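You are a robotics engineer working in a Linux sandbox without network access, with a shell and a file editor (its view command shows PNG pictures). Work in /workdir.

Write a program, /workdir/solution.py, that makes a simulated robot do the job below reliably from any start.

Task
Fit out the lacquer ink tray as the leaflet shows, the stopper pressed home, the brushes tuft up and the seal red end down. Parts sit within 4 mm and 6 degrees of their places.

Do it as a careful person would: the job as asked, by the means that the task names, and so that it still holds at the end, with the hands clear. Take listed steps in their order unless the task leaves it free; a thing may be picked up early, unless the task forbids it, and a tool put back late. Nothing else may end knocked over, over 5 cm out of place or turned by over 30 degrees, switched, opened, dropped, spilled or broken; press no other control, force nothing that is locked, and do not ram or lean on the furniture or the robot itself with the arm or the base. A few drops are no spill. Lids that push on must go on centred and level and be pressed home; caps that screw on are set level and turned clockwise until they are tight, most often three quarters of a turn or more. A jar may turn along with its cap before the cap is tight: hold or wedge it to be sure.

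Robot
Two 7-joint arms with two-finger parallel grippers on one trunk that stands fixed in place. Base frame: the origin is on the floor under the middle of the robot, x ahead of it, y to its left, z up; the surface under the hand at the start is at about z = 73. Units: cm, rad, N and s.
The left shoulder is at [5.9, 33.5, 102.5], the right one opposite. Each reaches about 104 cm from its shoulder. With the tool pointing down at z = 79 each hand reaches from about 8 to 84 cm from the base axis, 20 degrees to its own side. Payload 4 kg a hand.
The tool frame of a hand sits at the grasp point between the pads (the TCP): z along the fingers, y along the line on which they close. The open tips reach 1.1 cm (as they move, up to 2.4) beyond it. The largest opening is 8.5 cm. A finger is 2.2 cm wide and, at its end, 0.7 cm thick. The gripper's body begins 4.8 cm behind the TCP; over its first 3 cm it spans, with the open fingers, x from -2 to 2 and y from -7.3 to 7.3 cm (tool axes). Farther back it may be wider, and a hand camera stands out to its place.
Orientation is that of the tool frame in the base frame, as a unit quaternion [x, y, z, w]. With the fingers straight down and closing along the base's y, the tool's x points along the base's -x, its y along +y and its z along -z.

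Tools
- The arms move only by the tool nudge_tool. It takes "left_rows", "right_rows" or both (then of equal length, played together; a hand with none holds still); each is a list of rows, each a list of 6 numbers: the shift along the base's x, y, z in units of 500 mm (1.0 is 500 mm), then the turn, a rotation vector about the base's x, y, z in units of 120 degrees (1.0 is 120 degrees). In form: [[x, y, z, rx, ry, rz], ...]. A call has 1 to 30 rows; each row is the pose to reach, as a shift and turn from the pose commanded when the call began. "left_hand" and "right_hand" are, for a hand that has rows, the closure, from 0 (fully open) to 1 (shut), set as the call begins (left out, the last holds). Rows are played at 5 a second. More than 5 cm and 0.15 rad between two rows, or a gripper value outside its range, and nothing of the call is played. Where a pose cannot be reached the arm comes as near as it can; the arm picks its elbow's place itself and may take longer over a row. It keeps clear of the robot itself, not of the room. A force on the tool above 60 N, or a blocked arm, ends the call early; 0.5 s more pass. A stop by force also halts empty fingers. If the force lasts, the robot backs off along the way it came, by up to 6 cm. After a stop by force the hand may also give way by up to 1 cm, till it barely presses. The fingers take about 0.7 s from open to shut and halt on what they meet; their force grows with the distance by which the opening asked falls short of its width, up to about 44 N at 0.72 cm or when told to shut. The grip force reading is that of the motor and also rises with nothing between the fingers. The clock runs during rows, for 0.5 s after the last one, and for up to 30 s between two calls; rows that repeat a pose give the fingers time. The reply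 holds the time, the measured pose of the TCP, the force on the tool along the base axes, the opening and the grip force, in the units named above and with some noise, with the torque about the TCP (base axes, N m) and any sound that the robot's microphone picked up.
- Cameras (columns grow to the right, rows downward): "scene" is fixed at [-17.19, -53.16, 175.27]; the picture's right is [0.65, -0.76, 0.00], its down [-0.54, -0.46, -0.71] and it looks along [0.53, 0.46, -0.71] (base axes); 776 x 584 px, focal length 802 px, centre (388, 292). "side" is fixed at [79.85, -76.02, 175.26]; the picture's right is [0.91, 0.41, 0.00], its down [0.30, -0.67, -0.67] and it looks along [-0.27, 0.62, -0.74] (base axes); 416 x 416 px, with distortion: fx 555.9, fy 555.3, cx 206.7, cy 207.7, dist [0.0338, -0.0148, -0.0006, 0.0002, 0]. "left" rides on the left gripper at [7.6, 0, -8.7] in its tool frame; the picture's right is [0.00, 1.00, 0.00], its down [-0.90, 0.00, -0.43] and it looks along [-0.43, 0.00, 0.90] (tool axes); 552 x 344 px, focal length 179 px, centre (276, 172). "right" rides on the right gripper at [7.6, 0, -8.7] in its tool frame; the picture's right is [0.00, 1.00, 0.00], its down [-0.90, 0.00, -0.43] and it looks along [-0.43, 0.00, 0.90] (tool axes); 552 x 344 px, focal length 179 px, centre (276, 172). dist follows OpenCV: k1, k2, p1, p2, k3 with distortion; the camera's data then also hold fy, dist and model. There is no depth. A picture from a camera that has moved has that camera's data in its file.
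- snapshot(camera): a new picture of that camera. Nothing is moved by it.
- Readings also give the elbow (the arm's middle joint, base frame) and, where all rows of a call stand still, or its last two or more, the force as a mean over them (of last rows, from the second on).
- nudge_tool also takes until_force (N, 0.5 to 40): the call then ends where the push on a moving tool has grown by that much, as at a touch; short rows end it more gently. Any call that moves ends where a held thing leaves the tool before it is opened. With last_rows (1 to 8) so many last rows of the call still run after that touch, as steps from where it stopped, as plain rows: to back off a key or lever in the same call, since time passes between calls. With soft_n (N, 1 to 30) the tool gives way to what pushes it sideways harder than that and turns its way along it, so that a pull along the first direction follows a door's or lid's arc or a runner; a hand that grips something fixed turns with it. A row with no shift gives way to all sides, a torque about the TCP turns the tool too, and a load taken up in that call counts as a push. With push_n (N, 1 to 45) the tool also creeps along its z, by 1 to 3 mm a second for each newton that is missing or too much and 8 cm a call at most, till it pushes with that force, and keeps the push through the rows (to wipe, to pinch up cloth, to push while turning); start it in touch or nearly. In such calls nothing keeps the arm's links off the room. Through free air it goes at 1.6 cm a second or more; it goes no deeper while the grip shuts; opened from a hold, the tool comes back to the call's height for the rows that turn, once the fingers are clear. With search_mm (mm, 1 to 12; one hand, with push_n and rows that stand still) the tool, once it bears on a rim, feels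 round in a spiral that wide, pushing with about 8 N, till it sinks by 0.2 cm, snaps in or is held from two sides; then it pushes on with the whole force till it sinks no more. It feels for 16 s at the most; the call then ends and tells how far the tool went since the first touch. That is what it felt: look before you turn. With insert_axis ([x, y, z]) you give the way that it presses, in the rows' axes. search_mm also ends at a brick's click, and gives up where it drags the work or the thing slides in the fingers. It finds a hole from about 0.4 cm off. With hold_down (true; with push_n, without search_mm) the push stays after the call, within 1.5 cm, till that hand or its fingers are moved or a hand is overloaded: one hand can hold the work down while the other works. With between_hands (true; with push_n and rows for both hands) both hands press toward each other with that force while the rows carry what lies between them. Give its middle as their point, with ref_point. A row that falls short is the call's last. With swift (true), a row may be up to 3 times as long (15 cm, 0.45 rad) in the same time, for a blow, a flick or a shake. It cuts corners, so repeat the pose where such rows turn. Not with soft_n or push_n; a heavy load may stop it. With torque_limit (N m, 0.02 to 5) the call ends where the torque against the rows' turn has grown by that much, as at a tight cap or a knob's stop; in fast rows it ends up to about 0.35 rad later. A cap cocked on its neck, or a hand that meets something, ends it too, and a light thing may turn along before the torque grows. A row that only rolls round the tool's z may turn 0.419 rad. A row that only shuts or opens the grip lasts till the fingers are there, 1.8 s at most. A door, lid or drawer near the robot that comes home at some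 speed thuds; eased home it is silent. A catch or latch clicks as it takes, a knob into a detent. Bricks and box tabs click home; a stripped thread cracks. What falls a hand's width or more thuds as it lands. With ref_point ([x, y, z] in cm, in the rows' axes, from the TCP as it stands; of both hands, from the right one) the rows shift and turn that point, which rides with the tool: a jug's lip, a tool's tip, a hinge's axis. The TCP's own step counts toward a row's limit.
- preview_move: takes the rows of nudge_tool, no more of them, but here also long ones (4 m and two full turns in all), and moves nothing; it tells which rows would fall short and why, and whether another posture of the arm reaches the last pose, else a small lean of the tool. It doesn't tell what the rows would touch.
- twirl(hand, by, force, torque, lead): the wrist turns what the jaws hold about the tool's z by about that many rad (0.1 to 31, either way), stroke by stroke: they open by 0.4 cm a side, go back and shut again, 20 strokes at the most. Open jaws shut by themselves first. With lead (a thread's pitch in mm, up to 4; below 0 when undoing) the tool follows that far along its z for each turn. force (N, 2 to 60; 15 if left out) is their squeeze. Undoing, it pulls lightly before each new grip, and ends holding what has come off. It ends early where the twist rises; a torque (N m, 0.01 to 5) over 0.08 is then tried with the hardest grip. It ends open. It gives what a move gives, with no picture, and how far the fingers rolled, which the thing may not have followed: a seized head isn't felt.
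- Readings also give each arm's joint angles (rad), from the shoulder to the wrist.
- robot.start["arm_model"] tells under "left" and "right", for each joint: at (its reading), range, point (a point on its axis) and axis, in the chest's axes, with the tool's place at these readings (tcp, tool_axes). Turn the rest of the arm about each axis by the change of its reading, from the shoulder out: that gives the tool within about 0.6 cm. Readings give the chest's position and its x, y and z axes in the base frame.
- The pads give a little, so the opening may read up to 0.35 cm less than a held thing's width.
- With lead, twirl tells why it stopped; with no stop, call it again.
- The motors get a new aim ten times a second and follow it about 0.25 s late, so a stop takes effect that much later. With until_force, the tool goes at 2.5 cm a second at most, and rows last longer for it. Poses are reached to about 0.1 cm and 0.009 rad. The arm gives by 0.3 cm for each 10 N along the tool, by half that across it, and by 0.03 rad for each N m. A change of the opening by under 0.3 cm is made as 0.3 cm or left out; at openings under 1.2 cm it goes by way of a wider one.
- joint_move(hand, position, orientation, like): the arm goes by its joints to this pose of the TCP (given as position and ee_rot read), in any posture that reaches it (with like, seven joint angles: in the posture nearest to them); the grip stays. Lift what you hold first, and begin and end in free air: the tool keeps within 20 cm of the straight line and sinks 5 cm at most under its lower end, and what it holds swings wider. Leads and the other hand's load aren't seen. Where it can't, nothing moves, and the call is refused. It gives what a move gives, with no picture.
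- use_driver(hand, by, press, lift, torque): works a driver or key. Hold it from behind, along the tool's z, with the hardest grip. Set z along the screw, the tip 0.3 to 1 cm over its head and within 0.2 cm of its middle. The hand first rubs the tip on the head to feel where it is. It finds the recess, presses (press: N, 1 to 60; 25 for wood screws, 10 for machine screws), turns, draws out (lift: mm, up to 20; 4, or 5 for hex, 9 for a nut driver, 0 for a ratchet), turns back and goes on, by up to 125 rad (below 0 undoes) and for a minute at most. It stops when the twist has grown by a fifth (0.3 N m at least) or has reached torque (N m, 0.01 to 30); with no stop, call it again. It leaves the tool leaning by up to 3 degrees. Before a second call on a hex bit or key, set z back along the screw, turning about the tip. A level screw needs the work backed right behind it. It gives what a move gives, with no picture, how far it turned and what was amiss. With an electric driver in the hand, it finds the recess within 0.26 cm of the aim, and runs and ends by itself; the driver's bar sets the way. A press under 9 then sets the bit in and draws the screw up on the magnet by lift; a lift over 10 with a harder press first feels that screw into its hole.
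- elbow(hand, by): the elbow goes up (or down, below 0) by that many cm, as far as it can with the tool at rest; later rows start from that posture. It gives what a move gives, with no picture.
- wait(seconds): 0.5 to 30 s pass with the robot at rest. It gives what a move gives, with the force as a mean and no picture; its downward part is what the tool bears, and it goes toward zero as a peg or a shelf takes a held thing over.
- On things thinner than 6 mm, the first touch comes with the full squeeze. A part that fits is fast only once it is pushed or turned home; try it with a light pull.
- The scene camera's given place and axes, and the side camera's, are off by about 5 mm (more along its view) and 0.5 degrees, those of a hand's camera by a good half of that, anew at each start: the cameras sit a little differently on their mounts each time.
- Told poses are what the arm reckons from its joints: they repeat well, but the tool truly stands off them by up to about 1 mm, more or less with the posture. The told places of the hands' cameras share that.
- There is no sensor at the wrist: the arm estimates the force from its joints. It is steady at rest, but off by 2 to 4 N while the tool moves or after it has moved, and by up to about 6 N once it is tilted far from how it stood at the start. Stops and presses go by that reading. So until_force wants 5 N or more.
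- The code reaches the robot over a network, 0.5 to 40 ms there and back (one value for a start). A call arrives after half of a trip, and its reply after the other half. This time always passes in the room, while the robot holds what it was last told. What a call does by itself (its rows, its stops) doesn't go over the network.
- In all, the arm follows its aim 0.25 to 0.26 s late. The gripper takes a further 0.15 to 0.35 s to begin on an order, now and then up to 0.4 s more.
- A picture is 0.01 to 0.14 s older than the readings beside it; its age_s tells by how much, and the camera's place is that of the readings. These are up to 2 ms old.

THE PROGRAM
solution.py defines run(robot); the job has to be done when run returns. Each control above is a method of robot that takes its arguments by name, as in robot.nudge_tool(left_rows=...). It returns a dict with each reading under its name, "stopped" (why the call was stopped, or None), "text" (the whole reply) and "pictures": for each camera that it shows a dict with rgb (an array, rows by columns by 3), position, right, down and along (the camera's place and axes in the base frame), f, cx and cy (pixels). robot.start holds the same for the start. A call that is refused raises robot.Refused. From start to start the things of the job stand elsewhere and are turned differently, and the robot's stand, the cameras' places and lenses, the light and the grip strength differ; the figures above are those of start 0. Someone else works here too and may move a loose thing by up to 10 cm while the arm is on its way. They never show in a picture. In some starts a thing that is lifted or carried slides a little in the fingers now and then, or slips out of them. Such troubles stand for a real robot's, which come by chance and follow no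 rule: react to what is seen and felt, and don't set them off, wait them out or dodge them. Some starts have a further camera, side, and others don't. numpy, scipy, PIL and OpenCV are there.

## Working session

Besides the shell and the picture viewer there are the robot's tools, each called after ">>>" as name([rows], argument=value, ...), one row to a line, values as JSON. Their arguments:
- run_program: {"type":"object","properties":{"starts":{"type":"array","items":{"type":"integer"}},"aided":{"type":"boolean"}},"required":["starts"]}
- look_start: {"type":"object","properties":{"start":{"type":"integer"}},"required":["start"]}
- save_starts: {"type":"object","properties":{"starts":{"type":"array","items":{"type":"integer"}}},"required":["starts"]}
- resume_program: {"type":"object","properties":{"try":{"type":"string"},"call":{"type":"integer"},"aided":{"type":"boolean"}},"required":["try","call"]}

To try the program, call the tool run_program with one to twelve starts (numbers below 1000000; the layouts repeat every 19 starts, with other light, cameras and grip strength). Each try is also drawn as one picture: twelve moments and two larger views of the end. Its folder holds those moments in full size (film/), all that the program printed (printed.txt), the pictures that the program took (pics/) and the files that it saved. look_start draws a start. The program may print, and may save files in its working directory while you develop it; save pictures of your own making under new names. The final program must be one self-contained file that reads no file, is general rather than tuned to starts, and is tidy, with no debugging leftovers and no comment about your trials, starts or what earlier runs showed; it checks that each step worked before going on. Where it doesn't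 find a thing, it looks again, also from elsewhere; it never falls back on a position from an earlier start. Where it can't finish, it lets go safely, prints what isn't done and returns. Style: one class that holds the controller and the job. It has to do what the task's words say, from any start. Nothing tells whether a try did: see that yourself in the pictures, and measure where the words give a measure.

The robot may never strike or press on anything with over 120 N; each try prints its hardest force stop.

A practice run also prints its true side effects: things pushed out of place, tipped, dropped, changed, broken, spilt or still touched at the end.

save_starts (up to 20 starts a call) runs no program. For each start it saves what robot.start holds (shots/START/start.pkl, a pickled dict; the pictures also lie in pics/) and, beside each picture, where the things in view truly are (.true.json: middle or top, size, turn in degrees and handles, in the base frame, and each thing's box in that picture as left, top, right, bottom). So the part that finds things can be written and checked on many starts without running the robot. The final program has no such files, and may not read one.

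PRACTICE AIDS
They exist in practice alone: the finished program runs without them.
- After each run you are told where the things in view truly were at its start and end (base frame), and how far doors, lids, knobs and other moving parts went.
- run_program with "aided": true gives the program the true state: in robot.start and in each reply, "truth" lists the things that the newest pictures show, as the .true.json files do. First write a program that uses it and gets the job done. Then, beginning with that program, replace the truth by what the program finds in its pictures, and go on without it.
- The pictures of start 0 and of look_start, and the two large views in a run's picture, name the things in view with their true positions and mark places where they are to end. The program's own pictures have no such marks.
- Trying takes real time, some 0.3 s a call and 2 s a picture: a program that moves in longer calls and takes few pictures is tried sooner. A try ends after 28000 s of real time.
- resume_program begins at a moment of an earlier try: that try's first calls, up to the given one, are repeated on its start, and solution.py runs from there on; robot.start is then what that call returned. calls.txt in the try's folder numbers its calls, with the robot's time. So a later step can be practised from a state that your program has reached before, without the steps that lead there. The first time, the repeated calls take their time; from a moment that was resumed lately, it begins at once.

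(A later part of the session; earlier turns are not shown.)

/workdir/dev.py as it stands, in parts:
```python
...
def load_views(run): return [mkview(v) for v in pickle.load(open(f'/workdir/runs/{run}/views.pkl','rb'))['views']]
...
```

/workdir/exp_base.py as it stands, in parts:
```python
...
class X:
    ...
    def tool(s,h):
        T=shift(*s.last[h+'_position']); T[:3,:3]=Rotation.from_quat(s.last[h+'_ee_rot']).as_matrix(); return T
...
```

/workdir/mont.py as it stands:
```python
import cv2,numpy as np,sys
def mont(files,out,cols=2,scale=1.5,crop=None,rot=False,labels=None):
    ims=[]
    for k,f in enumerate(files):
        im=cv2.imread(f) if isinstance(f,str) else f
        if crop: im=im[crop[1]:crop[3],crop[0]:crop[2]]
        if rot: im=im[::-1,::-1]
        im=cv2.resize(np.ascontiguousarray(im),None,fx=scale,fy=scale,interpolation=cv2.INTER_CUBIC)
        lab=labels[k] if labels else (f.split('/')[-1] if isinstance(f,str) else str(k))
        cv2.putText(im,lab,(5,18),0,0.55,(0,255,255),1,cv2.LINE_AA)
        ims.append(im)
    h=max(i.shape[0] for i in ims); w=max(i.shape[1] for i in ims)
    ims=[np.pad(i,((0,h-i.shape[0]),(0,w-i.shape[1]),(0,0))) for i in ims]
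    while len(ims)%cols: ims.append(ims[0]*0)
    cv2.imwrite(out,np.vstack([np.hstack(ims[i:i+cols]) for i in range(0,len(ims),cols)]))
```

```bash
cd /workdir && cat dev.py truth.py exp_base.py t_col.py
```

```text
import pickle,time,sys,glob,os
from truth import SHORT,load as load_truth
from mont import mont
for f in ('a_geometry','b_models','c_vision'): exec(compile(open(f'/workdir/src/{f}.py').read(),f,'exec'))
np.set_printoptions(precision=2,suppress=True,linewidth=200)
NAME={'short':'short divider','long':'long divider','stone':'inkstone','stick':'ink stick','bamboo':'bamboo brush','black':'black brush','red':'red brush'}
def nm(n): n=SHORT.get(n,n); return NAME.get(n,n)
if 'MATERIALS' not in globals():
    MATERIALS=['other','board','table','paper','gripper','lacquer','red lacquer','beech','paulownia','stone','wood','white','paste','cobalt','copper','hole','brass','vermilion','walnut','jade','bamboo']
    EDGE_NOISE=0.06
GAMMA=float(os.environ.get('GAMMA',1)); DARK=0.12**GAMMA
def mk(solids,spacing=0.35):
    c=np.vstack([s.corners for s in solids]); return SimpleNamespace(solids=solids,edges=edge_points(solids,spacing),middle=(c.min(0)+c.max(0))/2)
def toolpose(r,h):
    T=shift(*r[h+'_position']); T[:3,:3]=Rotation.from_quat(r[h+'_ee_rot']).as_matrix(); return T
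def mkview(v):
    p=v['pic']; T=shift(*p['position']); T[:3,:3]=Rotation.from_matrix(np.array([p['right'],p['down'],p['along']]).T).as_matrix()
    w=camera(T,p['f'],(p['cx']-0.5,p['cy']-0.5),p['rgb'].shape[:2]); w.told=T; w.rgb=p['rgb']; w.hand=v['cam']; w.tag=v['tag']
    w.image=cv2.GaussianBlur((p['rgb'].astype(np.float32)/255)**GAMMA,(0,0),0.6)
    w.tool=toolpose(v['read'],w.hand); w.gap=v['read'][w.hand+'_finger_gap']; w.truth={nm(t['name']):t for t in v['truth'] or []}; w.read=v['read']
    return w
def half(w): return camera(w.pose,w.focal/2,(w.centre-0.5)/2,(w.shape[0]//2,w.shape[1]//2))
def cover_of(w,solids,grow=3):
    d=render(half(w),placed(w.tool,gripper_solids(w.gap)[:9])+solids)[0]
    d=cv2.erode(np.minimum(d,999).astype(np.float32),np.ones((grow,grow)))+0.3; d[[0,-1]]=0; d[:,[0,-1]]=0
    return d
def tpose(t,h=None):
    return shift(t['centre'][0],t['centre'][1],t['foot_top_z'][0])@turn('z',t['yaw'])
def overlay(w,items,box=None,s=4,gain=0.7,pad=12):
    P=[]
    for model,pose in items:
        sh=outline(model,pose,w.pose[:3,3]); P.append(project(w,carry(pose,model.edges.points[sh]))[0])
    P=np.vstack(P)
    if box is None:
        lo=np.clip(P.min(0)-pad,0,[551,343]).astype(int); hi=np.clip(P.max(0)+pad,1,[552,344]).astype(int); box=(*lo,*hi)
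    im=w.rgb[box[1]:box[3],box[0]:box[2],::-1]
    if s>20: s=s/max(im.shape[:2])
    im=cv2.resize((255*(im/255.)**gain).astype(np.uint8),None,fx=s,fy=s,interpolation=cv2.INTER_CUBIC)
    for p in (P-box[:2]+0.5)*s-0.5:
        if abs(p).max()<5000: cv2.circle(im,(int(round(p[0])),int(round(p[1]))),1,(0,255,0),-1)
    return im
def calibrate(views,model,tray,sz=0.3,reaches=(8,6,4,3,2,2,2),mount=None):
    mount=np.eye(4) if mount is None else mount; t0=tray
    K=np.zeros((12,12)); K[:6,:6]=springs([3,3,sz,0.01,0.01,3]); K[6:,6:]=springs([.3]*3+[.3]*3)
    for reach in reaches:
        M=[];T=[]
        for w in views:
            w.pose=w.told@mount
            t=edge_terms(w,cover_of(w,[],7),model,tray,reach); T.append(t)
            M.append(np.c_[levers(t,tray[:3,3]),-levers(t,w.pose[:3,3])@np.kron(np.eye(2),w.pose[:3,:3])])
        T=np.vstack(T); st=robust_step(np.vstack(M),T,K,np.r_[difference(t0,tray),difference(np.eye(4),mount)],reach/2)
        tray=stepped(tray,st[:6]); mount=mount@rigid(st[6:])
    for w in views: w.pose=w.told@mount
    return tray,mount,T
def load_views(run): return [mkview(v) for v in pickle.load(open(f'/workdir/runs/{run}/views.pkl','rb'))['views']]
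def dim_jac(build,p,spacing):
    m=mk(build(p),spacing); D=[]
    for k in range(len(p)):
        q=p.copy(); q[k]+=1e-5; e=edge_points(build(q),spacing).points
        D.append((e-m.edges.points)/1e-5 if e.shape==m.edges.points.shape else 0*m.edges.points)
    return m,np.stack(D,-1)
def dim_terms(w,cover,m,D,pose,reach):
    from scipy.spatial import cKDTree
    t=edge_terms(w,cover,m,pose,reach)
    idx=cKDTree(carry(pose,m.edges.points)).query(t[:,:3])[1]
    return t,np.einsum('ni,nik->nk',t[:,3:6]@pose[:3,:3],D[idx])
def dims_fit(build,p,items,spacing=0.2,reaches=(4,3,3,2,2,2,2),sp=0.3,spread=[.3,.3,.06,.4,.4,2],extra=None):
    p=np.array(p,float)+1e-4*np.arange(len(p)); p0=p.copy(); n=len(p)
    m=mk(build(p),spacing); C=[cover_of(w,extra(w) if extra else []) for w,_ in items]
    poses=[align([(w,c)],m,T,springs(spread),(6,4,3)) for (w,T),c in zip(items,C)]
    for reach in reaches:
        m,D=dim_jac(build,p,spacing); M=[];TT=[]
        for k,((w,T0),c,T) in enumerate(zip(items,C,poses)):
            t,J=dim_terms(w,c,m,D,T,reach)
            A=np.zeros((len(t),n+6*len(items))); A[:,:n]=J; A[:,n+6*k:n+6*k+6]=levers(t,T[:3,3]); M.append(A);TT.append(t)
        K=np.diag(np.r_[np.full(n,sp**-2),np.tile(np.diag(springs(spread)),len(items))]); TT=np.vstack(TT)
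        st=robust_step(np.vstack(M),TT,K,np.r_[p-p0,np.concatenate([difference(i[1],T) for i,T in zip(items,poses)])],reach/2)
        p=p+st[:n]; poses=[stepped(T,st[n+6*k:n+6*k+6]) for k,T in enumerate(poses)]
    return p,poses,np.median(abs(TT[:,6]))
def calibrated(run):
    V=load_views(run); TR=mk(tray_solids(),0.4)
    for h in SIDE:
        W=[w for w in V if w.hand==h and w.tag=='cal' and 'tray' in w.truth]
        if not W: continue
        T0=tpose(W[0].truth['tray']); tray,mount,T=calibrate(W,TR,T0,sz=0.01)
        for w in V:
            if w.hand==h: w.pose=w.told@mount
    return V
import json,glob,numpy as np
SHORT={'short divider':'short','long divider':'long','purple inkstone':'stone','ink stick rest':'rest','vermilion ink stick':'stick','copper water dropper':'dropper','seal paste pot':'pot','blue porcelain lid':'lid','walnut brush stand':'stand','bamboo writing brush':'bamboo','black writing brush':'black','red writing brush':'red','green stone seal':'seal','brass stopper':'stopper','lacquer ink tray':'tray','ink kit board':'board'}
def load(s):
    out={}
    for f in sorted(glob.glob(f'/workdir/shots/{s}/pics/*.true.json')):
        for t in json.load(open(f))['things']:
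            out[SHORT.get(t['name'],t['name'])]=t
    return out
if __name__=='__main__':
    for s in range(19):
        T=load(s); c=np.array(T['tray']['centre']) if 'tray' in T else np.array(T['board']['centre'])-[4,0,0]
        print(s,c[:2],' '.join('%s(%.0f,%.0f,%d%s)'%(n[:5],*(np.array(t['centre'])-c)[:2],t['yaw'],'/%d'%t['tilt'] if t['tilt']>2 else '') for n,t in T.items() if n not in('tray','board','bamboo','black','red')))
import pickle
SHORT={'short divider':'short','long divider':'long','purple inkstone':'stone','ink stick rest':'rest','vermilion ink stick':'stick','copper water dropper':'dropper','seal paste pot':'pot','blue porcelain lid':'lid','walnut brush stand':'stand','bamboo writing brush':'bamboo','black writing brush':'black','red writing brush':'red','green stone seal':'seal','brass stopper':'stopper','lacquer ink tray':'tray','ink kit board':'board'}
np.set_printoptions(precision=2,suppress=True,linewidth=200)
def tipz(gap): return 1.1+np.sqrt(5.71**2-(gap/2-0.49)**2)-4.3
class X:
    def __init__(s,robot):
        s.r=robot; s.last=robot.start; s.views=[]; s.tr={}; s.log=open('log.txt','w'); s.take(robot.start)
        s.aim={h:s.tool(h) for h in SIDE}
    def p(s,*a): print(*a,file=s.log,flush=True)
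    def take(s,r):
        for t in r.get('truth') or []: s.tr[SHORT.get(t['name'],t['name'])]=t
        if 'left_position' in r: s.last=r
        return r
    def tool(s,h):
        T=shift(*s.last[h+'_position']); T[:3,:3]=Rotation.from_quat(s.last[h+'_ee_rot']).as_matrix(); return T
    def rep(s,what,h,T):
        d=difference(T,s.tool(h))
        s.p(what,h,'t',s.last['t'],T[:3,3],'err',d[:3],np.round(d[3:]*1000),'F',s.last[h+'_force'],'gap',s.last[h+'_finger_gap'],s.last[h+'_finger_force'],s.last['stopped'])
    def jump(s,h,T):
        J,c=postures(h,T); q=J[c.argmin()]
        try:
            s.take(s.r.joint_move(hand=h,position=T[:3,3].tolist(),orientation=Rotation.from_matrix(T[:3,:3]).as_quat().tolist(),like=q.tolist()))
        except s.r.Refused as e:
            s.p('REFUSED',e,c.min()); return False
        s.aim[h]=T.copy(); s.rep('jump',h,T); s.p('   q',q,np.array(s.last[h+'_joint angles']),round(c.min(),2)); return True
    def move(s,h,T,step=2.0,gap=None,hold=1,**kw):
        d=difference(s.aim[h],T)
        n=int(min(28,max(1,np.ceil(np.linalg.norm(d[:3])/step),np.ceil(np.linalg.norm(d[3:])/0.12))))
        rows=[(d*min(k,n)/n/([50]*3+[np.radians(120)]*3)).tolist() for k in range(1,n+1+hold)]
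        if gap is not None: kw[h+'_hand']=float(np.clip(1-gap/8.52,0,1))
        s.take(s.r.nudge_tool(**{h+'_rows':rows},**kw)); s.rep('move',h,T)
        s.aim[h]=s.tool(h) if s.last['stopped'] or np.linalg.norm(difference(T,s.tool(h))[:3])>0.6 else T.copy()
        return s.last
    def grip(s,h,gap): return s.move(h,s.aim[h],gap=gap,hold=4)
    def snap(s,cam,tag=''):
        r=s.take(s.r.snapshot(camera=cam))
        s.views.append(dict(cam=cam,tag=tag,pic=r['pictures'][cam],truth=r.get('truth'),read={k:v for k,v in s.last.items() if k not in('pictures','truth','text')}))
    def save(s):
        pickle.dump(dict(views=s.views,start=s.r.start),open('views.pkl','wb'))
def top(x,y,z,yaw,pitch=0): return shift(x,y,z)@turn('z',yaw)@turn('y',-pitch)@DOWN
def best(h,cands): return min(cands,key=lambda T:postures(h,T)[1].min())
from dev import *
P={k:mk(v,0.3) for k,v in part_solids().items()}
S={m:[] for m in MATERIALS}
def feat(w):
    l=np.log(w.image+0.04); return np.dstack([l.mean(2),l[...,0]-l[...,1],l[...,1]-l[...,2]])
rng=np.random.default_rng(0)
for run in [f'005_start{s}' for s in range(10)]+['007_start18']:
    V=calibrated(run); allt={}
    V=[w for w in V if w.tag in('survey','cal','stone','stand')]
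    for w in V: allt.update(w.truth)
    T=tpose(allt['tray'])
    for w in V:
        sol=placed(T,ground_solids()+fixture_solids()+tray_solids())+placed(w.tool,gripper_solids(w.gap)[:9]); cov=cover_of(w,[])
        for n,t in allt.items():
            if n not in P: continue
            if t['tilt']<2: p=tpose(t)
            elif n=='stopper': continue
            else: sol+=[box(*[t['centre'][k]+np.array([-1,1])*r for k,r in enumerate((max(t['size'])*.6,)*2+(2,))],'other')]; continue
            sol+=placed(p,P[n].solids)
        d,mat=render(w,sol); F=feat(w)
        ref=np.median(F[mat==1],0); F=F-ref
        for k,m in enumerate(MATERIALS):
            mask=cv2.erode((mat==k).astype(np.uint8),np.ones((3,3)))>0
            if m=='table': mask&=np.abs(F[...,1])<0.25
            x=F[mask]
            if len(x)>3: S[m].append(x[rng.choice(len(x),min(len(x),150),replace=False)])
        t=allt['stopper']; px,dd=project(w,np.array(t['centre']))
        if 3<px[0]<548 and 3<px[1]<200 and dd<25:
            x,y=np.round(px).astype(int); S['brass'].append(F[y-2:y+3,x-2:x+3].reshape(-1,3))
        S.setdefault('ref',[]).append(ref[None])
S={m:np.vstack(v) for m,v in S.items() if v}; pickle.dump(S,open('colours.pkl','wb'))
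for m,x in S.items(): print('%-12s'%m,len(x),np.median(x,0),x.std(0))
im=np.full((1000,2000,3),255,np.uint8)
cols=[tuple(int(c) for c in cv2.cvtColor(np.uint8([[[(k*67)%180,255,140+(k%3)*50]]]),cv2.COLOR_HSV2BGR)[0,0]) for k in range(30)]
for k,(m,x) in enumerate(S.items()):
    if m in('other','ref','paper','gripper','hole','red lacquer','paste'): continue
    x=x[rng.choice(len(x),min(len(x),500),replace=False)]
    for off,(i,j,ci,cj,si,sj) in ((0,(1,2,300,550,480,900)),(1000,(1,0,300,450,480,270))):
        for p in x: cv2.circle(im,(int(off+ci+p[i]*si),int(cj-p[j]*sj)),1,cols[k],-1)
for k,(m,x) in enumerate(S.items()):
    if m in('other','ref','paper','gripper','hole','red lacquer','paste'): continue
    p=np.median(x,0)
    for off,(i,j,ci,cj,si,sj) in ((0,(1,2,300,550,480,900)),(1000,(1,0,300,450,480,270))): cv2.putText(im,m,(int(off+ci+p[i]*si),int(cj-p[j]*sj)),0,0.55,(0,0,0),2)
cv2.imwrite('v/a.png',im)
```

```bash
cd /workdir && python truth.py; cat shots/0/pics/000_scene.true.json | head -c 3500; ls shots/0 shots/0/pics runs; cat mont.py util.py; cat exp3.py
```

```text
0 [51.  7.] short(14,0,-90) long(18,0,-90) stone(-8,16,104) rest(4,20,-26) stick(18,20,-150) dropp(10,32,118) pot(-4,-26,77) lid(21,-26,-88/23) stand(-1,-15,-90) seal(6,-28,-158) stopp(18,31,3/94)
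1 [46.  2.] short(14,0,-90) long(18,0,-90) stone(-4,16,-90) rest(-8,30,82) stick(19,16,-7) dropp(11,30,42) pot(-11,-24,76) lid(0,-26,115) stand(-1,-15,-90) seal(14,-33,11) stopp(5,22,105/94)
2 [46.  2.] short(14,0,-90) long(12,4,-92) stone(-0,15,-73) rest(-5,30,22) stick(15,20,163/11) dropp(6,28,-176) pot(1,-22,-6) lid(-5,-31,-32) stand(-1,-15,-90) seal(20,-14,-179) stopp(17,31,105/94)
3 [ 46. -13.] short(12,6,-81) long(18,0,-90) stone(-4,16,-90) rest(-1,25,-74) stick(9,29,-11) dropp(22,27,46/16) pot(21,-29,147/16) lid(-9,-34,-8/21) stand(1,-28,-178) seal(10,-13,-89) stopp(8,21,50/94)
4 [41. -8.] short(14,0,-90) long(19,-8,93) stone(-4,16,-90) rest(-6,28,-32) stick(13,20,-71/19) dropp(9,30,-13) pot(7,-32,82) lid(-3,-32,-95) stand(-1,-15,-90) seal(-8,-21,-131) stopp(9,12,145/94) ink t(32,0,-91)
5 [56.  2.] short(21,24,-1/7) long(18,0,-90) stone(-0,18,-75) rest(-9,30,-137) stick(2,31,160) dropp(10,27,71) pot(3,-34,147/20) lid(5,-20,-138) stand(0,-13,-90) seal(18,-32,112) stopp(14,-0,-47/94)
6 [51.  2.] short(14,0,-90) long(18,0,-90) stone(-4,16,-90) rest(-5,31,23) stick(10,13,-69/4) dropp(7,32,-124) pot(-10,-27,81) lid(0,-31,-99) stand(1,-14,-100) seal(21,-34,136) stopp(12,21,-34/94)
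7 [61. -8.] short(6,-21,-4) long(18,0,-90) stone(-8,18,-75) rest(-10,30,39) stick(13,16,-23/13) dropp(4,14,156) pot(7,-32,107) lid(-10,-32,140) stand(-1,-15,-90) seal(-4,-26,12) stopp(2,24,-62/94)
8 [61. -8.] short(14,0,-90) long(18,0,-90) stone(-4,16,-90) rest(-7,28,-68) stick(16,21,121/7) dropp(10,30,77) pot(5,-33,78/24) lid(-6,-22,-156) stand(-1,-15,-90) seal(-10,-31,-55) stopp(12,14,58/94)
9 [51. -3.] short(14,0,-90) long(18,0,-90) stone(-11,16,-174) rest(-10,30,-169) stick(2,16,23) dropp(7,29,-173) pot(20,-32,42) lid(4,-31,26) stand(-4,-18,64) seal(-2,-30,-9) stopp(-1,27,-26/94)
10 [46.  2.] short(12,4,91) long(18,0,-90) stone(-8,14,-85) rest(-3,31,26) stick(7,26,-40) dropp(-13,28,6/22) pot(-11,-31,-178) lid(5,-34,87/17) stand(-1,-15,-90) seal(12,-26,4) stopp(-16,21,-122/94)
11 [41. -3.] short(14,0,-90) long(18,0,-90) stone(-4,16,-90) rest(-2,29,-48) stick(10,21,93) dropp(17,32,98) pot(-5,-22,83) lid(4,-25,136) stand(-1,-15,-90) seal(-12,-30,79) stopp(20,17,5/94)
12 [46.  2.] short(19,-24,-98) long(18,0,-90) stone(-10,20,95) rest(-5,31,-66) stick(6,18,-19) dropp(-0,14,-9) pot(-8,-27,150) lid(1,-32,-178) stand(-3,-14,-80) seal(18,-12,-82) stopp(12,15,-170/94)
13 [56. -3.] short(14,0,-90) long(18,0,-90) stone(-9,18,93) rest(-6,27,78) stick(13,18,64/8) dropp(7,31,-110) pot(8,-34,171/19) lid(-12,-25,-81) stand(-6,-14,94) seal(6,-13,-80) stopp(23,33,-55/94)
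14 [46.  2.] short(14,0,-90) long(18,0,-90) stone(-4,16,-90) rest(-4,26,-90) stick(-15,27,-7/90) dropp(10,21,54) pot(-8,-34,-101/15) lid(3,-32,-169) stand(-4,-22,-120) seal(18,-30,158) stopp(21,32,9/107)
15 [56.  7.] short(14,0,-90) long(18,0,-90) stone(-7,16,11) rest(-9,27,85) stick(20,29,-27/21) dropp(11,29,76) pot(9,-22,85) lid(-4,-32,2) stand(-1,-15,-90) seal(-13,-19,126) stopp(9,20,152/94)
16 [51.  2.] short(10,-18,-87) long(18,0,-90) stone(-9,16,-75) rest(-6,29,148) stick(14,14,-37/29) dropp(6,29,-90) pot(-8,-22,-90) lid(3,-30,138) stand(-1,-15,-90) seal(15,-37,179/90) stopp(4,11,-132/94)
17 [ 46. -13.] short(19,17,-73) long(19,-8,-87) stone(-4,16,-90) rest(-4,26,-90) stick(8,19,-111/15) dropp(8,27,-90) pot(-13,-26,73/16) lid(-5,-24,-78) stand(1,-15,77) seal(-1,-35,-6) stopp(13,24,-8/94)
18 [56.  2.] short(14,0,-90) long(18,0,-90) stone(-10,18,91) rest(-6,28,-72) stick(11,20,118/5) dropp(11,28,-46) pot(-3,-29,106) lid(6,-28,10) stand(-1,-15,-90) seal(-11,-28,1) stopp(-12,13,-157/94)
{"time_s": 0.0, "things": [{"name": "short divider", "centre": [65.0, 7.0, 74.6], "size": [12.8, 0.6, 1.4], "yaw": -90.0, "tilt": 0, "foot_top_z": [73.9, 75.3], "box": [404, 263, 463, 303]}, {"name": "long divider", "centre": [69.0, 7.0, 74.6], "size": [18.0, 0.6, 1.4], "yaw": -90.0, "tilt": 0, "foot_top_z": [73.9, 75.3], "box": [407, 246, 488, 297]}, {"name": "purple inkstone", "centre": [42.8, 23.3, 75.1], "size": [5.6, 10.6, 2.5], "yaw": 104.0, "tilt": 0, "foot_top_z": [73.9, 76.4], "box": [249, 277, 309, 337]}, {"name": "ink stick rest", "centre": [54.9, 26.5, 75.1], "size": [5.6, 10.6, 2.4], "yaw": -26.0, "tilt": 0, "foot_top_z": [73.9, 76.3], "box": [291, 235, 340, 289]}, {"name": "vermilion ink stick", "centre": [68.5, 27.2, 74.6], "size": [2.2, 8.4, 1.5], "yaw": -150.0, "tilt":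 0, "foot_top_z": [73.9, 75.4], "box": [339, 216, 384, 234]}, {"name": "copper water dropper", "centre": [60.9, 38.8, 75.6], "size": [5.2, 5.0, 3.5], "yaw": 118.0, "tilt": 0, "foot_top_z": [73.9, 77.4], "box": [277, 205, 305, 229]}, {"name": "seal paste pot", "centre": [47.0, -19.0, 75.1], "size": [5.2, 5.2, 2.5], "yaw": 77.0, "tilt": 0, "foot_top_z": [73.9, 76.4], "box": [476, 403, 512, 441]}, {"name": "blue porcelain lid", "centre": [71.9, -19.2, 74.9], "size": [5.2, 5.2, 2.6], "yaw": -88.0, "tilt": 23, "foot_top_z": [72.7, 77.2], "box": [564, 322, 593, 343]}, {"name": "walnut brush stand", "centre": [50.0, -8.0, 75.7], "size": [3.8, 17.0, 3.6], "yaw": -90.0, "tilt": 0, "foot_top_z": [73.9, 77.5], "box": [405, 328, 490, 417]}, {"name": "bamboo writing brush", "centre": [65.0, -10.0, 83.8], "size": [1.3, 1.3, 19.1], "yaw": -90.0, "tilt": 0, "foot_top_z": [74.3, 93.4], "box": [510, 268, 521, 322]}, {"name": "black writing brush", "centre": [65.0, -16.0, 83.0], "size": [1.1, 1.1, 17.4], "yaw": -90.0, "tilt": 0, "foot_top_z": [74.3, 91.7], "box": [541, 302, 554, 339]}, {"name": "red writing brush", "centre": [65.0, -22.0, 82.1], "size": [0.9, 0.9, 15.7], "yaw": -90.0, "tilt": 0, "foot_top_z": [74.3, 90.0], "box": [573, 313, 589, 357]}, {"name": "green stone seal", "centre": [57.2, -21.2, 77.0], "size": [1.6, 1.6, 6.2], "yaw": -158.0, "tilt": 0, "foot_top_z": [73.9, 80.1], "box": [536, 364, 553, 398]}, {"name": "brass stopper", "centre": [69.3, 38.1, 74.6], "size": [1.5, 1.5, 2.4], "yaw": 3.0, "tilt": 94, "foot_top_z": [73.7, 75.6], "box": [318, 194, 328, 204]}, {"name": "lacquer ink tray", "centre": [51.0, 7.0, 74.9], "size": [18.6, 19.0, 2.0], "yaw": -90.0, "tilt": 0, "foot_top_z": [73.9, 75.9], "box": [303, 268, 460, 392]}, {"name": "ink kit board", "centre": [55.0, 7.0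, 75.0], "size": [66.0, 32.0, 4.1], "yaw": -90.0, "tilt": 0, "foot_top_z": [73.0, 77.1], "box": [201, 198, 612, 473]}]}runs:
002_start1
003_start1
004_start1
005_start0
005_start1
005_start2
005_start3
005_start4
005_start5
005_start6
005_start7
005_start8
005_start9
006_start1
007_start18
008_start1
008_start11
008_start14
008_start25
008_start30
008_start6

shots/0:
pics
start.pkl

shots/0/pics:
000_left.json
000_left.png
000_left.true.json
000_right.json
000_right.png
000_right.true.json
000_scene.json
000_scene.png
000_scene.true.json
000_side.json
000_side.png
000_side.true.json
import cv2,numpy as np,sys
def mont(files,out,cols=2,scale=1.5,crop=None,rot=False,labels=None):
    ims=[]
    for k,f in enumerate(files):
        im=cv2.imread(f) if isinstance(f,str) else f
        if crop: im=im[crop[1]:crop[3],crop[0]:crop[2]]
        if rot: im=im[::-1,::-1]
        im=cv2.resize(np.ascontiguousarray(im),None,fx=scale,fy=scale,interpolation=cv2.INTER_CUBIC)
        lab=labels[k] if labels else (f.split('/')[-1] if isinstance(f,str) else str(k))
        cv2.putText(im,lab,(5,18),0,0.55,(0,255,255),1,cv2.LINE_AA)
        ims.append(im)
    h=max(i.shape[0] for i in ims); w=max(i.shape[1] for i in ims)
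    ims=[np.pad(i,((0,h-i.shape[0]),(0,w-i.shape[1]),(0,0))) for i in ims]
    while len(ims)%cols: ims.append(ims[0]*0)
    cv2.imwrite(out,np.vstack([np.hstack(ims[i:i+cols]) for i in range(0,len(ims),cols)]))
import numpy as np, cv2, pickle
from scipy.spatial.transform import Rotation as Rot
def proj(pic,P):
    d=P-pic['position']; z=d@pic['along']
    return np.stack([pic['cx']+pic['f']*(d@pic['right'])/z,pic['cy']+pic['f']*(d@pic['down'])/z],-1)
def rect(pic,o,a,b,ra,rb,s=30,grid=1,off=-0.5,gain=1.0):
    A,Bq=np.meshgrid(np.arange(ra[0],ra[1],1/s),np.arange(rb[0],rb[1],1/s))
    P=np.array(o)+A[...,None]*np.array(a)+Bq[...,None]*np.array(b)
    u=(proj(pic,P)+off).astype(np.float32)
    im=cv2.remap(np.ascontiguousarray(pic['rgb'][:,:,::-1]),u[...,0],u[...,1],cv2.INTER_CUBIC)
    if gain!=1: im=(255*(im/255.)**gain).astype(np.uint8)
    if grid:
        ov=im.copy()
        for x in np.arange(np.ceil(ra[0]/grid)*grid,ra[1],grid):
            X=int(round((x-ra[0])*s)); cv2.line(ov,(X,0),(X,im.shape[0]),(0,255,0),1); cv2.putText(im,'%g'%x,(X+1,im.shape[0]-3),0,0.35,(0,255,255),1)
        for y in np.arange(np.ceil(rb[0]/grid)*grid,rb[1],grid):
            Y=int(round((y-rb[0])*s)); cv2.line(ov,(0,Y),(im.shape[1],Y),(0,255,0),1); cv2.putText(im,'%g'%y,(1,Y-1),0,0.35,(0,255,255),1)
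        im=cv2.addWeighted(im,0.8,ov,0.2,0)
    return im
def run(robot):
    x=X(robot)
    try: go(x)
    finally: x.save()
def rowsof(ds): return [(np.array(d,float)/([50]*3+[np.radians(120)]*3)).tolist() for d in ds]
def go(x):
    for cam in ('left','right'): x.snap(cam)
    c=np.array(x.tr['tray']['centre']); h='left'
    mode=['search','wiggle'][int(c[0]+c[1])//5%2]
    x.p('MODE',mode,c)
    x.take(x.r.nudge_tool(right_rows=rowsof([[-1.5*k,-2*k,0,0,0,-0.1*k] for k in range(1,9)])))
    for name,w,bite,goal,yaw,H in (('short',0.6,0.9,(2.5,2.4),90,1.4),('long',0.6,0.9,(0,2.4),0,1.4),('stone',5.6,0.85,(-3.25,-0.8),0,2.5)):
        x.snap(h)
        t=x.tr[name]; p=t['centre']; z=73.9+H-bite+tipz(w)
        G=top(p[0],p[1],z,(t['yaw']+(90 if name=='stone' else 0))%180)
        x.move(h,shift(0,0,6)@G,4.5,gap=w+1.8); x.snap(h,name+'_pre')
        if np.linalg.norm(np.array(x.tr[name]['centre'])-p)>0.2:
            t=x.tr[name]; p=t['centre']; G=top(p[0],p[1],z,(t['yaw']+(90 if name=='stone' else 0))%180); x.move(h,shift(0,0,6)@G,4.5)
        x.move(h,G,2); x.move(h,G,gap=0,hold=3); x.move(h,shift(0,0,4)@G,3)
        seat=top(c[0]+goal[0],c[1]+goal[1],z+0.6,yaw)
        for k,(dx,dy,dr) in enumerate(((0,0,0),(0,0.12,0),(0.15,-0.1,0.4),(0,0,-0.8),(0,0,0))):
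            S=seat@shift(dx,dy,0)@turn('z',dr)
            x.move(h,shift(0,0,2.4)@S,3)
            if k==0: x.snap(h,name+'_hover')
            t0=x.last['t']
            x.move(h,shift(0,0,-0.3)@S,0.5,until_force=6.0,hold=0)
            left=x.tool(h)[2,3]-seat[2,3]; msg='%s %s off %s first %.2f'%(mode,name,(dx,dy,dr),left)
            if left>0.6:
                if k in (0,1): x.snap(h,name+'_touch')
                t0=x.last['t']
                if mode=='search': r=x.take(x.r.nudge_tool(left_rows=rowsof([[0]*6]*2),push_n=8.0,search_mm=3.0))
                else:
                    R=S[:3,:3]; n=20; ds=[]
                    for i in range(1,n+1):
                        a=0.25*min(1,(i+2)/14)*(i<n); ds.append([*(R@[0.6*a*np.sin(i*0.55),a*np.sin(i*1.25),0]),0,0,0])
                    r=x.take(x.r.nudge_tool(left_rows=rowsof(ds),push_n=6.0))
                d=difference(seat,x.tool(h)); x.p(r['text'].split('chest axes')[1][50:])
                msg+=' then %s in %.1f s F %s %s'%(np.r_[d[:3],d[3:]*57],x.last['t']-t0,x.last['left_force'],str(x.last['stopped'])[:60]); x.aim[h]=x.tool(h)
                if k in (1,2): x.snap(h,name+'_after'); msg+=' truth %s %s'%(np.array(x.tr[name]['centre'])-c,x.tr[name]['tilt'])
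            x.p('RES',msg)
            if k<4: x.move(h,shift(0,0,2.4)@x.aim[h],1.5)
        x.move(h,x.aim[h],gap=w+1.0,hold=3); x.move(h,shift(0,0,9)@x.aim[h],3); x.snap(h,name+'_done')
        x.p('RES final',name,np.array(x.tr[name]['centre'])-c,x.tr[name]['yaw'],x.tr[name]['tilt'],'tray',np.array(x.tr['tray']['centre'])-c)
```

View /workdir/start0/pics/000_scene.png

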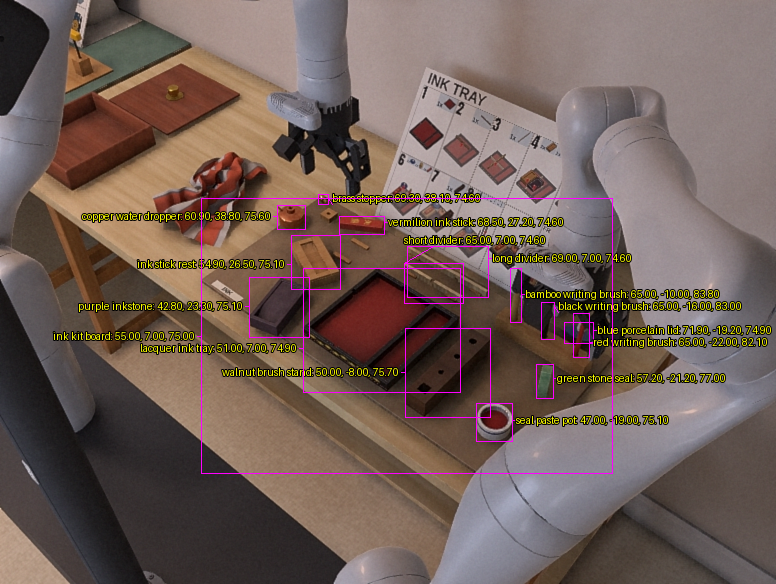

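```bash
cd /workdir && cat exp1.py && cat > t_sv.py <<'E'
from dev import *
V=load_views(sys.argv[1])
for w in V: print(w.tag,w.hand,w.tool[:3,3],w.tool[:3,0],w.tool[:3,2])
mont([w.rgb[:,:,::-1] for w in V if w.tag in('survey','cal')],'v/a.png',cols=3,scale=1.1)
E
python t_sv.py 005_start0
```

```text
def run(robot):
    x=X(robot)
    try: go(x)
    finally: x.save()
def go(x):
    for cam in ('left','right'): x.snap(cam)
    tr=dict(x.tr); x.p(list(tr))
    jobs={'left':[('short',0.6,0.9,90,3),('long',0.6,0.9,90,3),('stopper',1.2,1.1,0,0),('dropper',1.8,0.7,0,0),('rest',5.6,0.8,0,0),('stone',5.6,0.8,0,0)],
          'right':[('lid',1.2,0.9,0,0),('pot',5.2,0.8,0,0),('stand',3.8,1.0,0,0),('black',0.9,6.0,0,0)]}
    for h,o in (('left','right'),('right','left')):
        s=SIDE[h]
        V=shift(40,-s*1.0,94)@turn('z',s*90)@np.array([[0,0,1,0],[0,-1,0,0],[1,0,0,0],[0,0,0,1.]])
        x.jump(o,top(35,-s*35,104,-s*60))
        x.jump(h,top(35,s*35,104,s*60))
        x.jump(o,shift(0,-s*14,0)@V)
        for name,w,depth,dy,off in jobs[h]:
            if name not in tr: x.p('missing',name); continue
            t=tr[name]; c=t['centre']; z=t['foot_top_z'][1]-depth+tipz(w); yaw=t['yaw']+90-dy
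            if name=='stopper': z=74.1+tipz(w); yaw=-30+90-45+10
            if name=='black': yaw=90
            G=best(h,[top(c[0],c[1],z,yaw+k) for k in (0,180)])
            x.p('==',name,t)
            x.grip(h,min(w+1.8,8.5))
            if not x.jump(h,shift(0,0,max(100,z+10)-z)@G): continue
            x.move(h,shift(0,0,4)@G,4); x.snap(h,name+'_pre'); x.move(h,G,1,until_force=8.0); x.grip(h,0); G=x.aim[h]
            x.move(h,shift(0,0,max(100,z+10)-z)@G,3); x.snap(h,name+'_held')
            hz=101.6+(z-t['foot_top_z'][0])-1.0
            x.jump(h,top(40,0,hz,s*90)); x.move(o,V,4)
            x.snap(o,name+'_0')
            if name=='black':
                x.move(o,shift(0,-s*3,0)@V); x.move(h,top(40,0,hz-6,s*90)); x.snap(o,name+'_mid'); x.move(h,top(40,0,hz,s*90))
            x.move(o,shift(0,-s*1,-5)@V); x.snap(o,name+'_under')
            x.move(o,shift(0,-s*14,0)@V,4)
            x.move(h,top(40,0,hz,s*180)); x.move(o,shift(0,-s*(6 if name in('long','stand','short','rest','stone') else 0),0)@V,4); x.snap(o,name+'_90')
            x.move(o,shift(0,-s*14,0)@V,4)
            x.jump(h,shift(0,0,max(100,z+10)-z)@G); x.move(h,shift(0,0,4)@G,4); x.move(h,shift(0,0,-0.5)@G,0.5,until_force=6.0); x.p(x.last['text']); x.grip(h,min(w+1.8,8.5))
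            x.move(h,shift(0,0,max(100,z+10)-z)@G,4)
survey left [50.99 34.98 97.98] [-1. -0. -0.] [ 0.  0. -1.]
survey left [66.   35.01 98.03] [-1. -0. -0.] [ 0.  0. -1.]
survey left [66.04 18.97 97.99] [-1.    0.01  0.  ] [ 0.  0. -1.]
survey left [50.92 17.09 97.95] [-1. -0. -0.] [ 0.  0. -1.]
cal left [54.04  6.95 85.04] [-1.  0.  0.] [-0.  0. -1.]
cal left [51.03 10.04 85.04] [ 0. -1.  0.] [-0. -0. -1.]
cal left [47.94  6.96 86.02] [ 0.98 -0.17 -0.  ] [-0.  0. -1.]
cal left [51.07 10.   83.98] [-0.16 -0.93  0.34] [-0.06 -0.33 -0.94]
cal left [48.95  6.93 83.  ] [-0.94  0.   -0.34] [ 0.34 -0.   -0.94]
survey right [ 51.02 -21.    98.  ] [-1.  0.  0.] [ 0.  0. -1.]
survey right [ 66.01 -21.06  98.02] [-1.  0.  0.] [ 0.  0. -1.]
survey right [64.16 -5.8  98.  ] [-1.  0.  0.] [ 0.  0. -1.]
survey right [51.01 -3.   98.04] [-1.  0.  0.] [ 0.  0. -1.]
cal right [54.04  6.99 84.93] [-1.  0.  0.] [ 0.  0. -1.]
cal right [50.96  4.01 85.09] [ 0.  1. -0.] [ 0. -0. -1.]
cal right [48.03  7.   86.  ] [0.98 0.17 0.  ] [ 0. -0. -1.]
cal right [50.95  3.93 83.95] [-0.16  0.93  0.34] [-0.06  0.34 -0.94]
cal right [49.03  7.07 83.06] [-0.94 -0.   -0.34] [ 0.34 -0.   -0.94]
```

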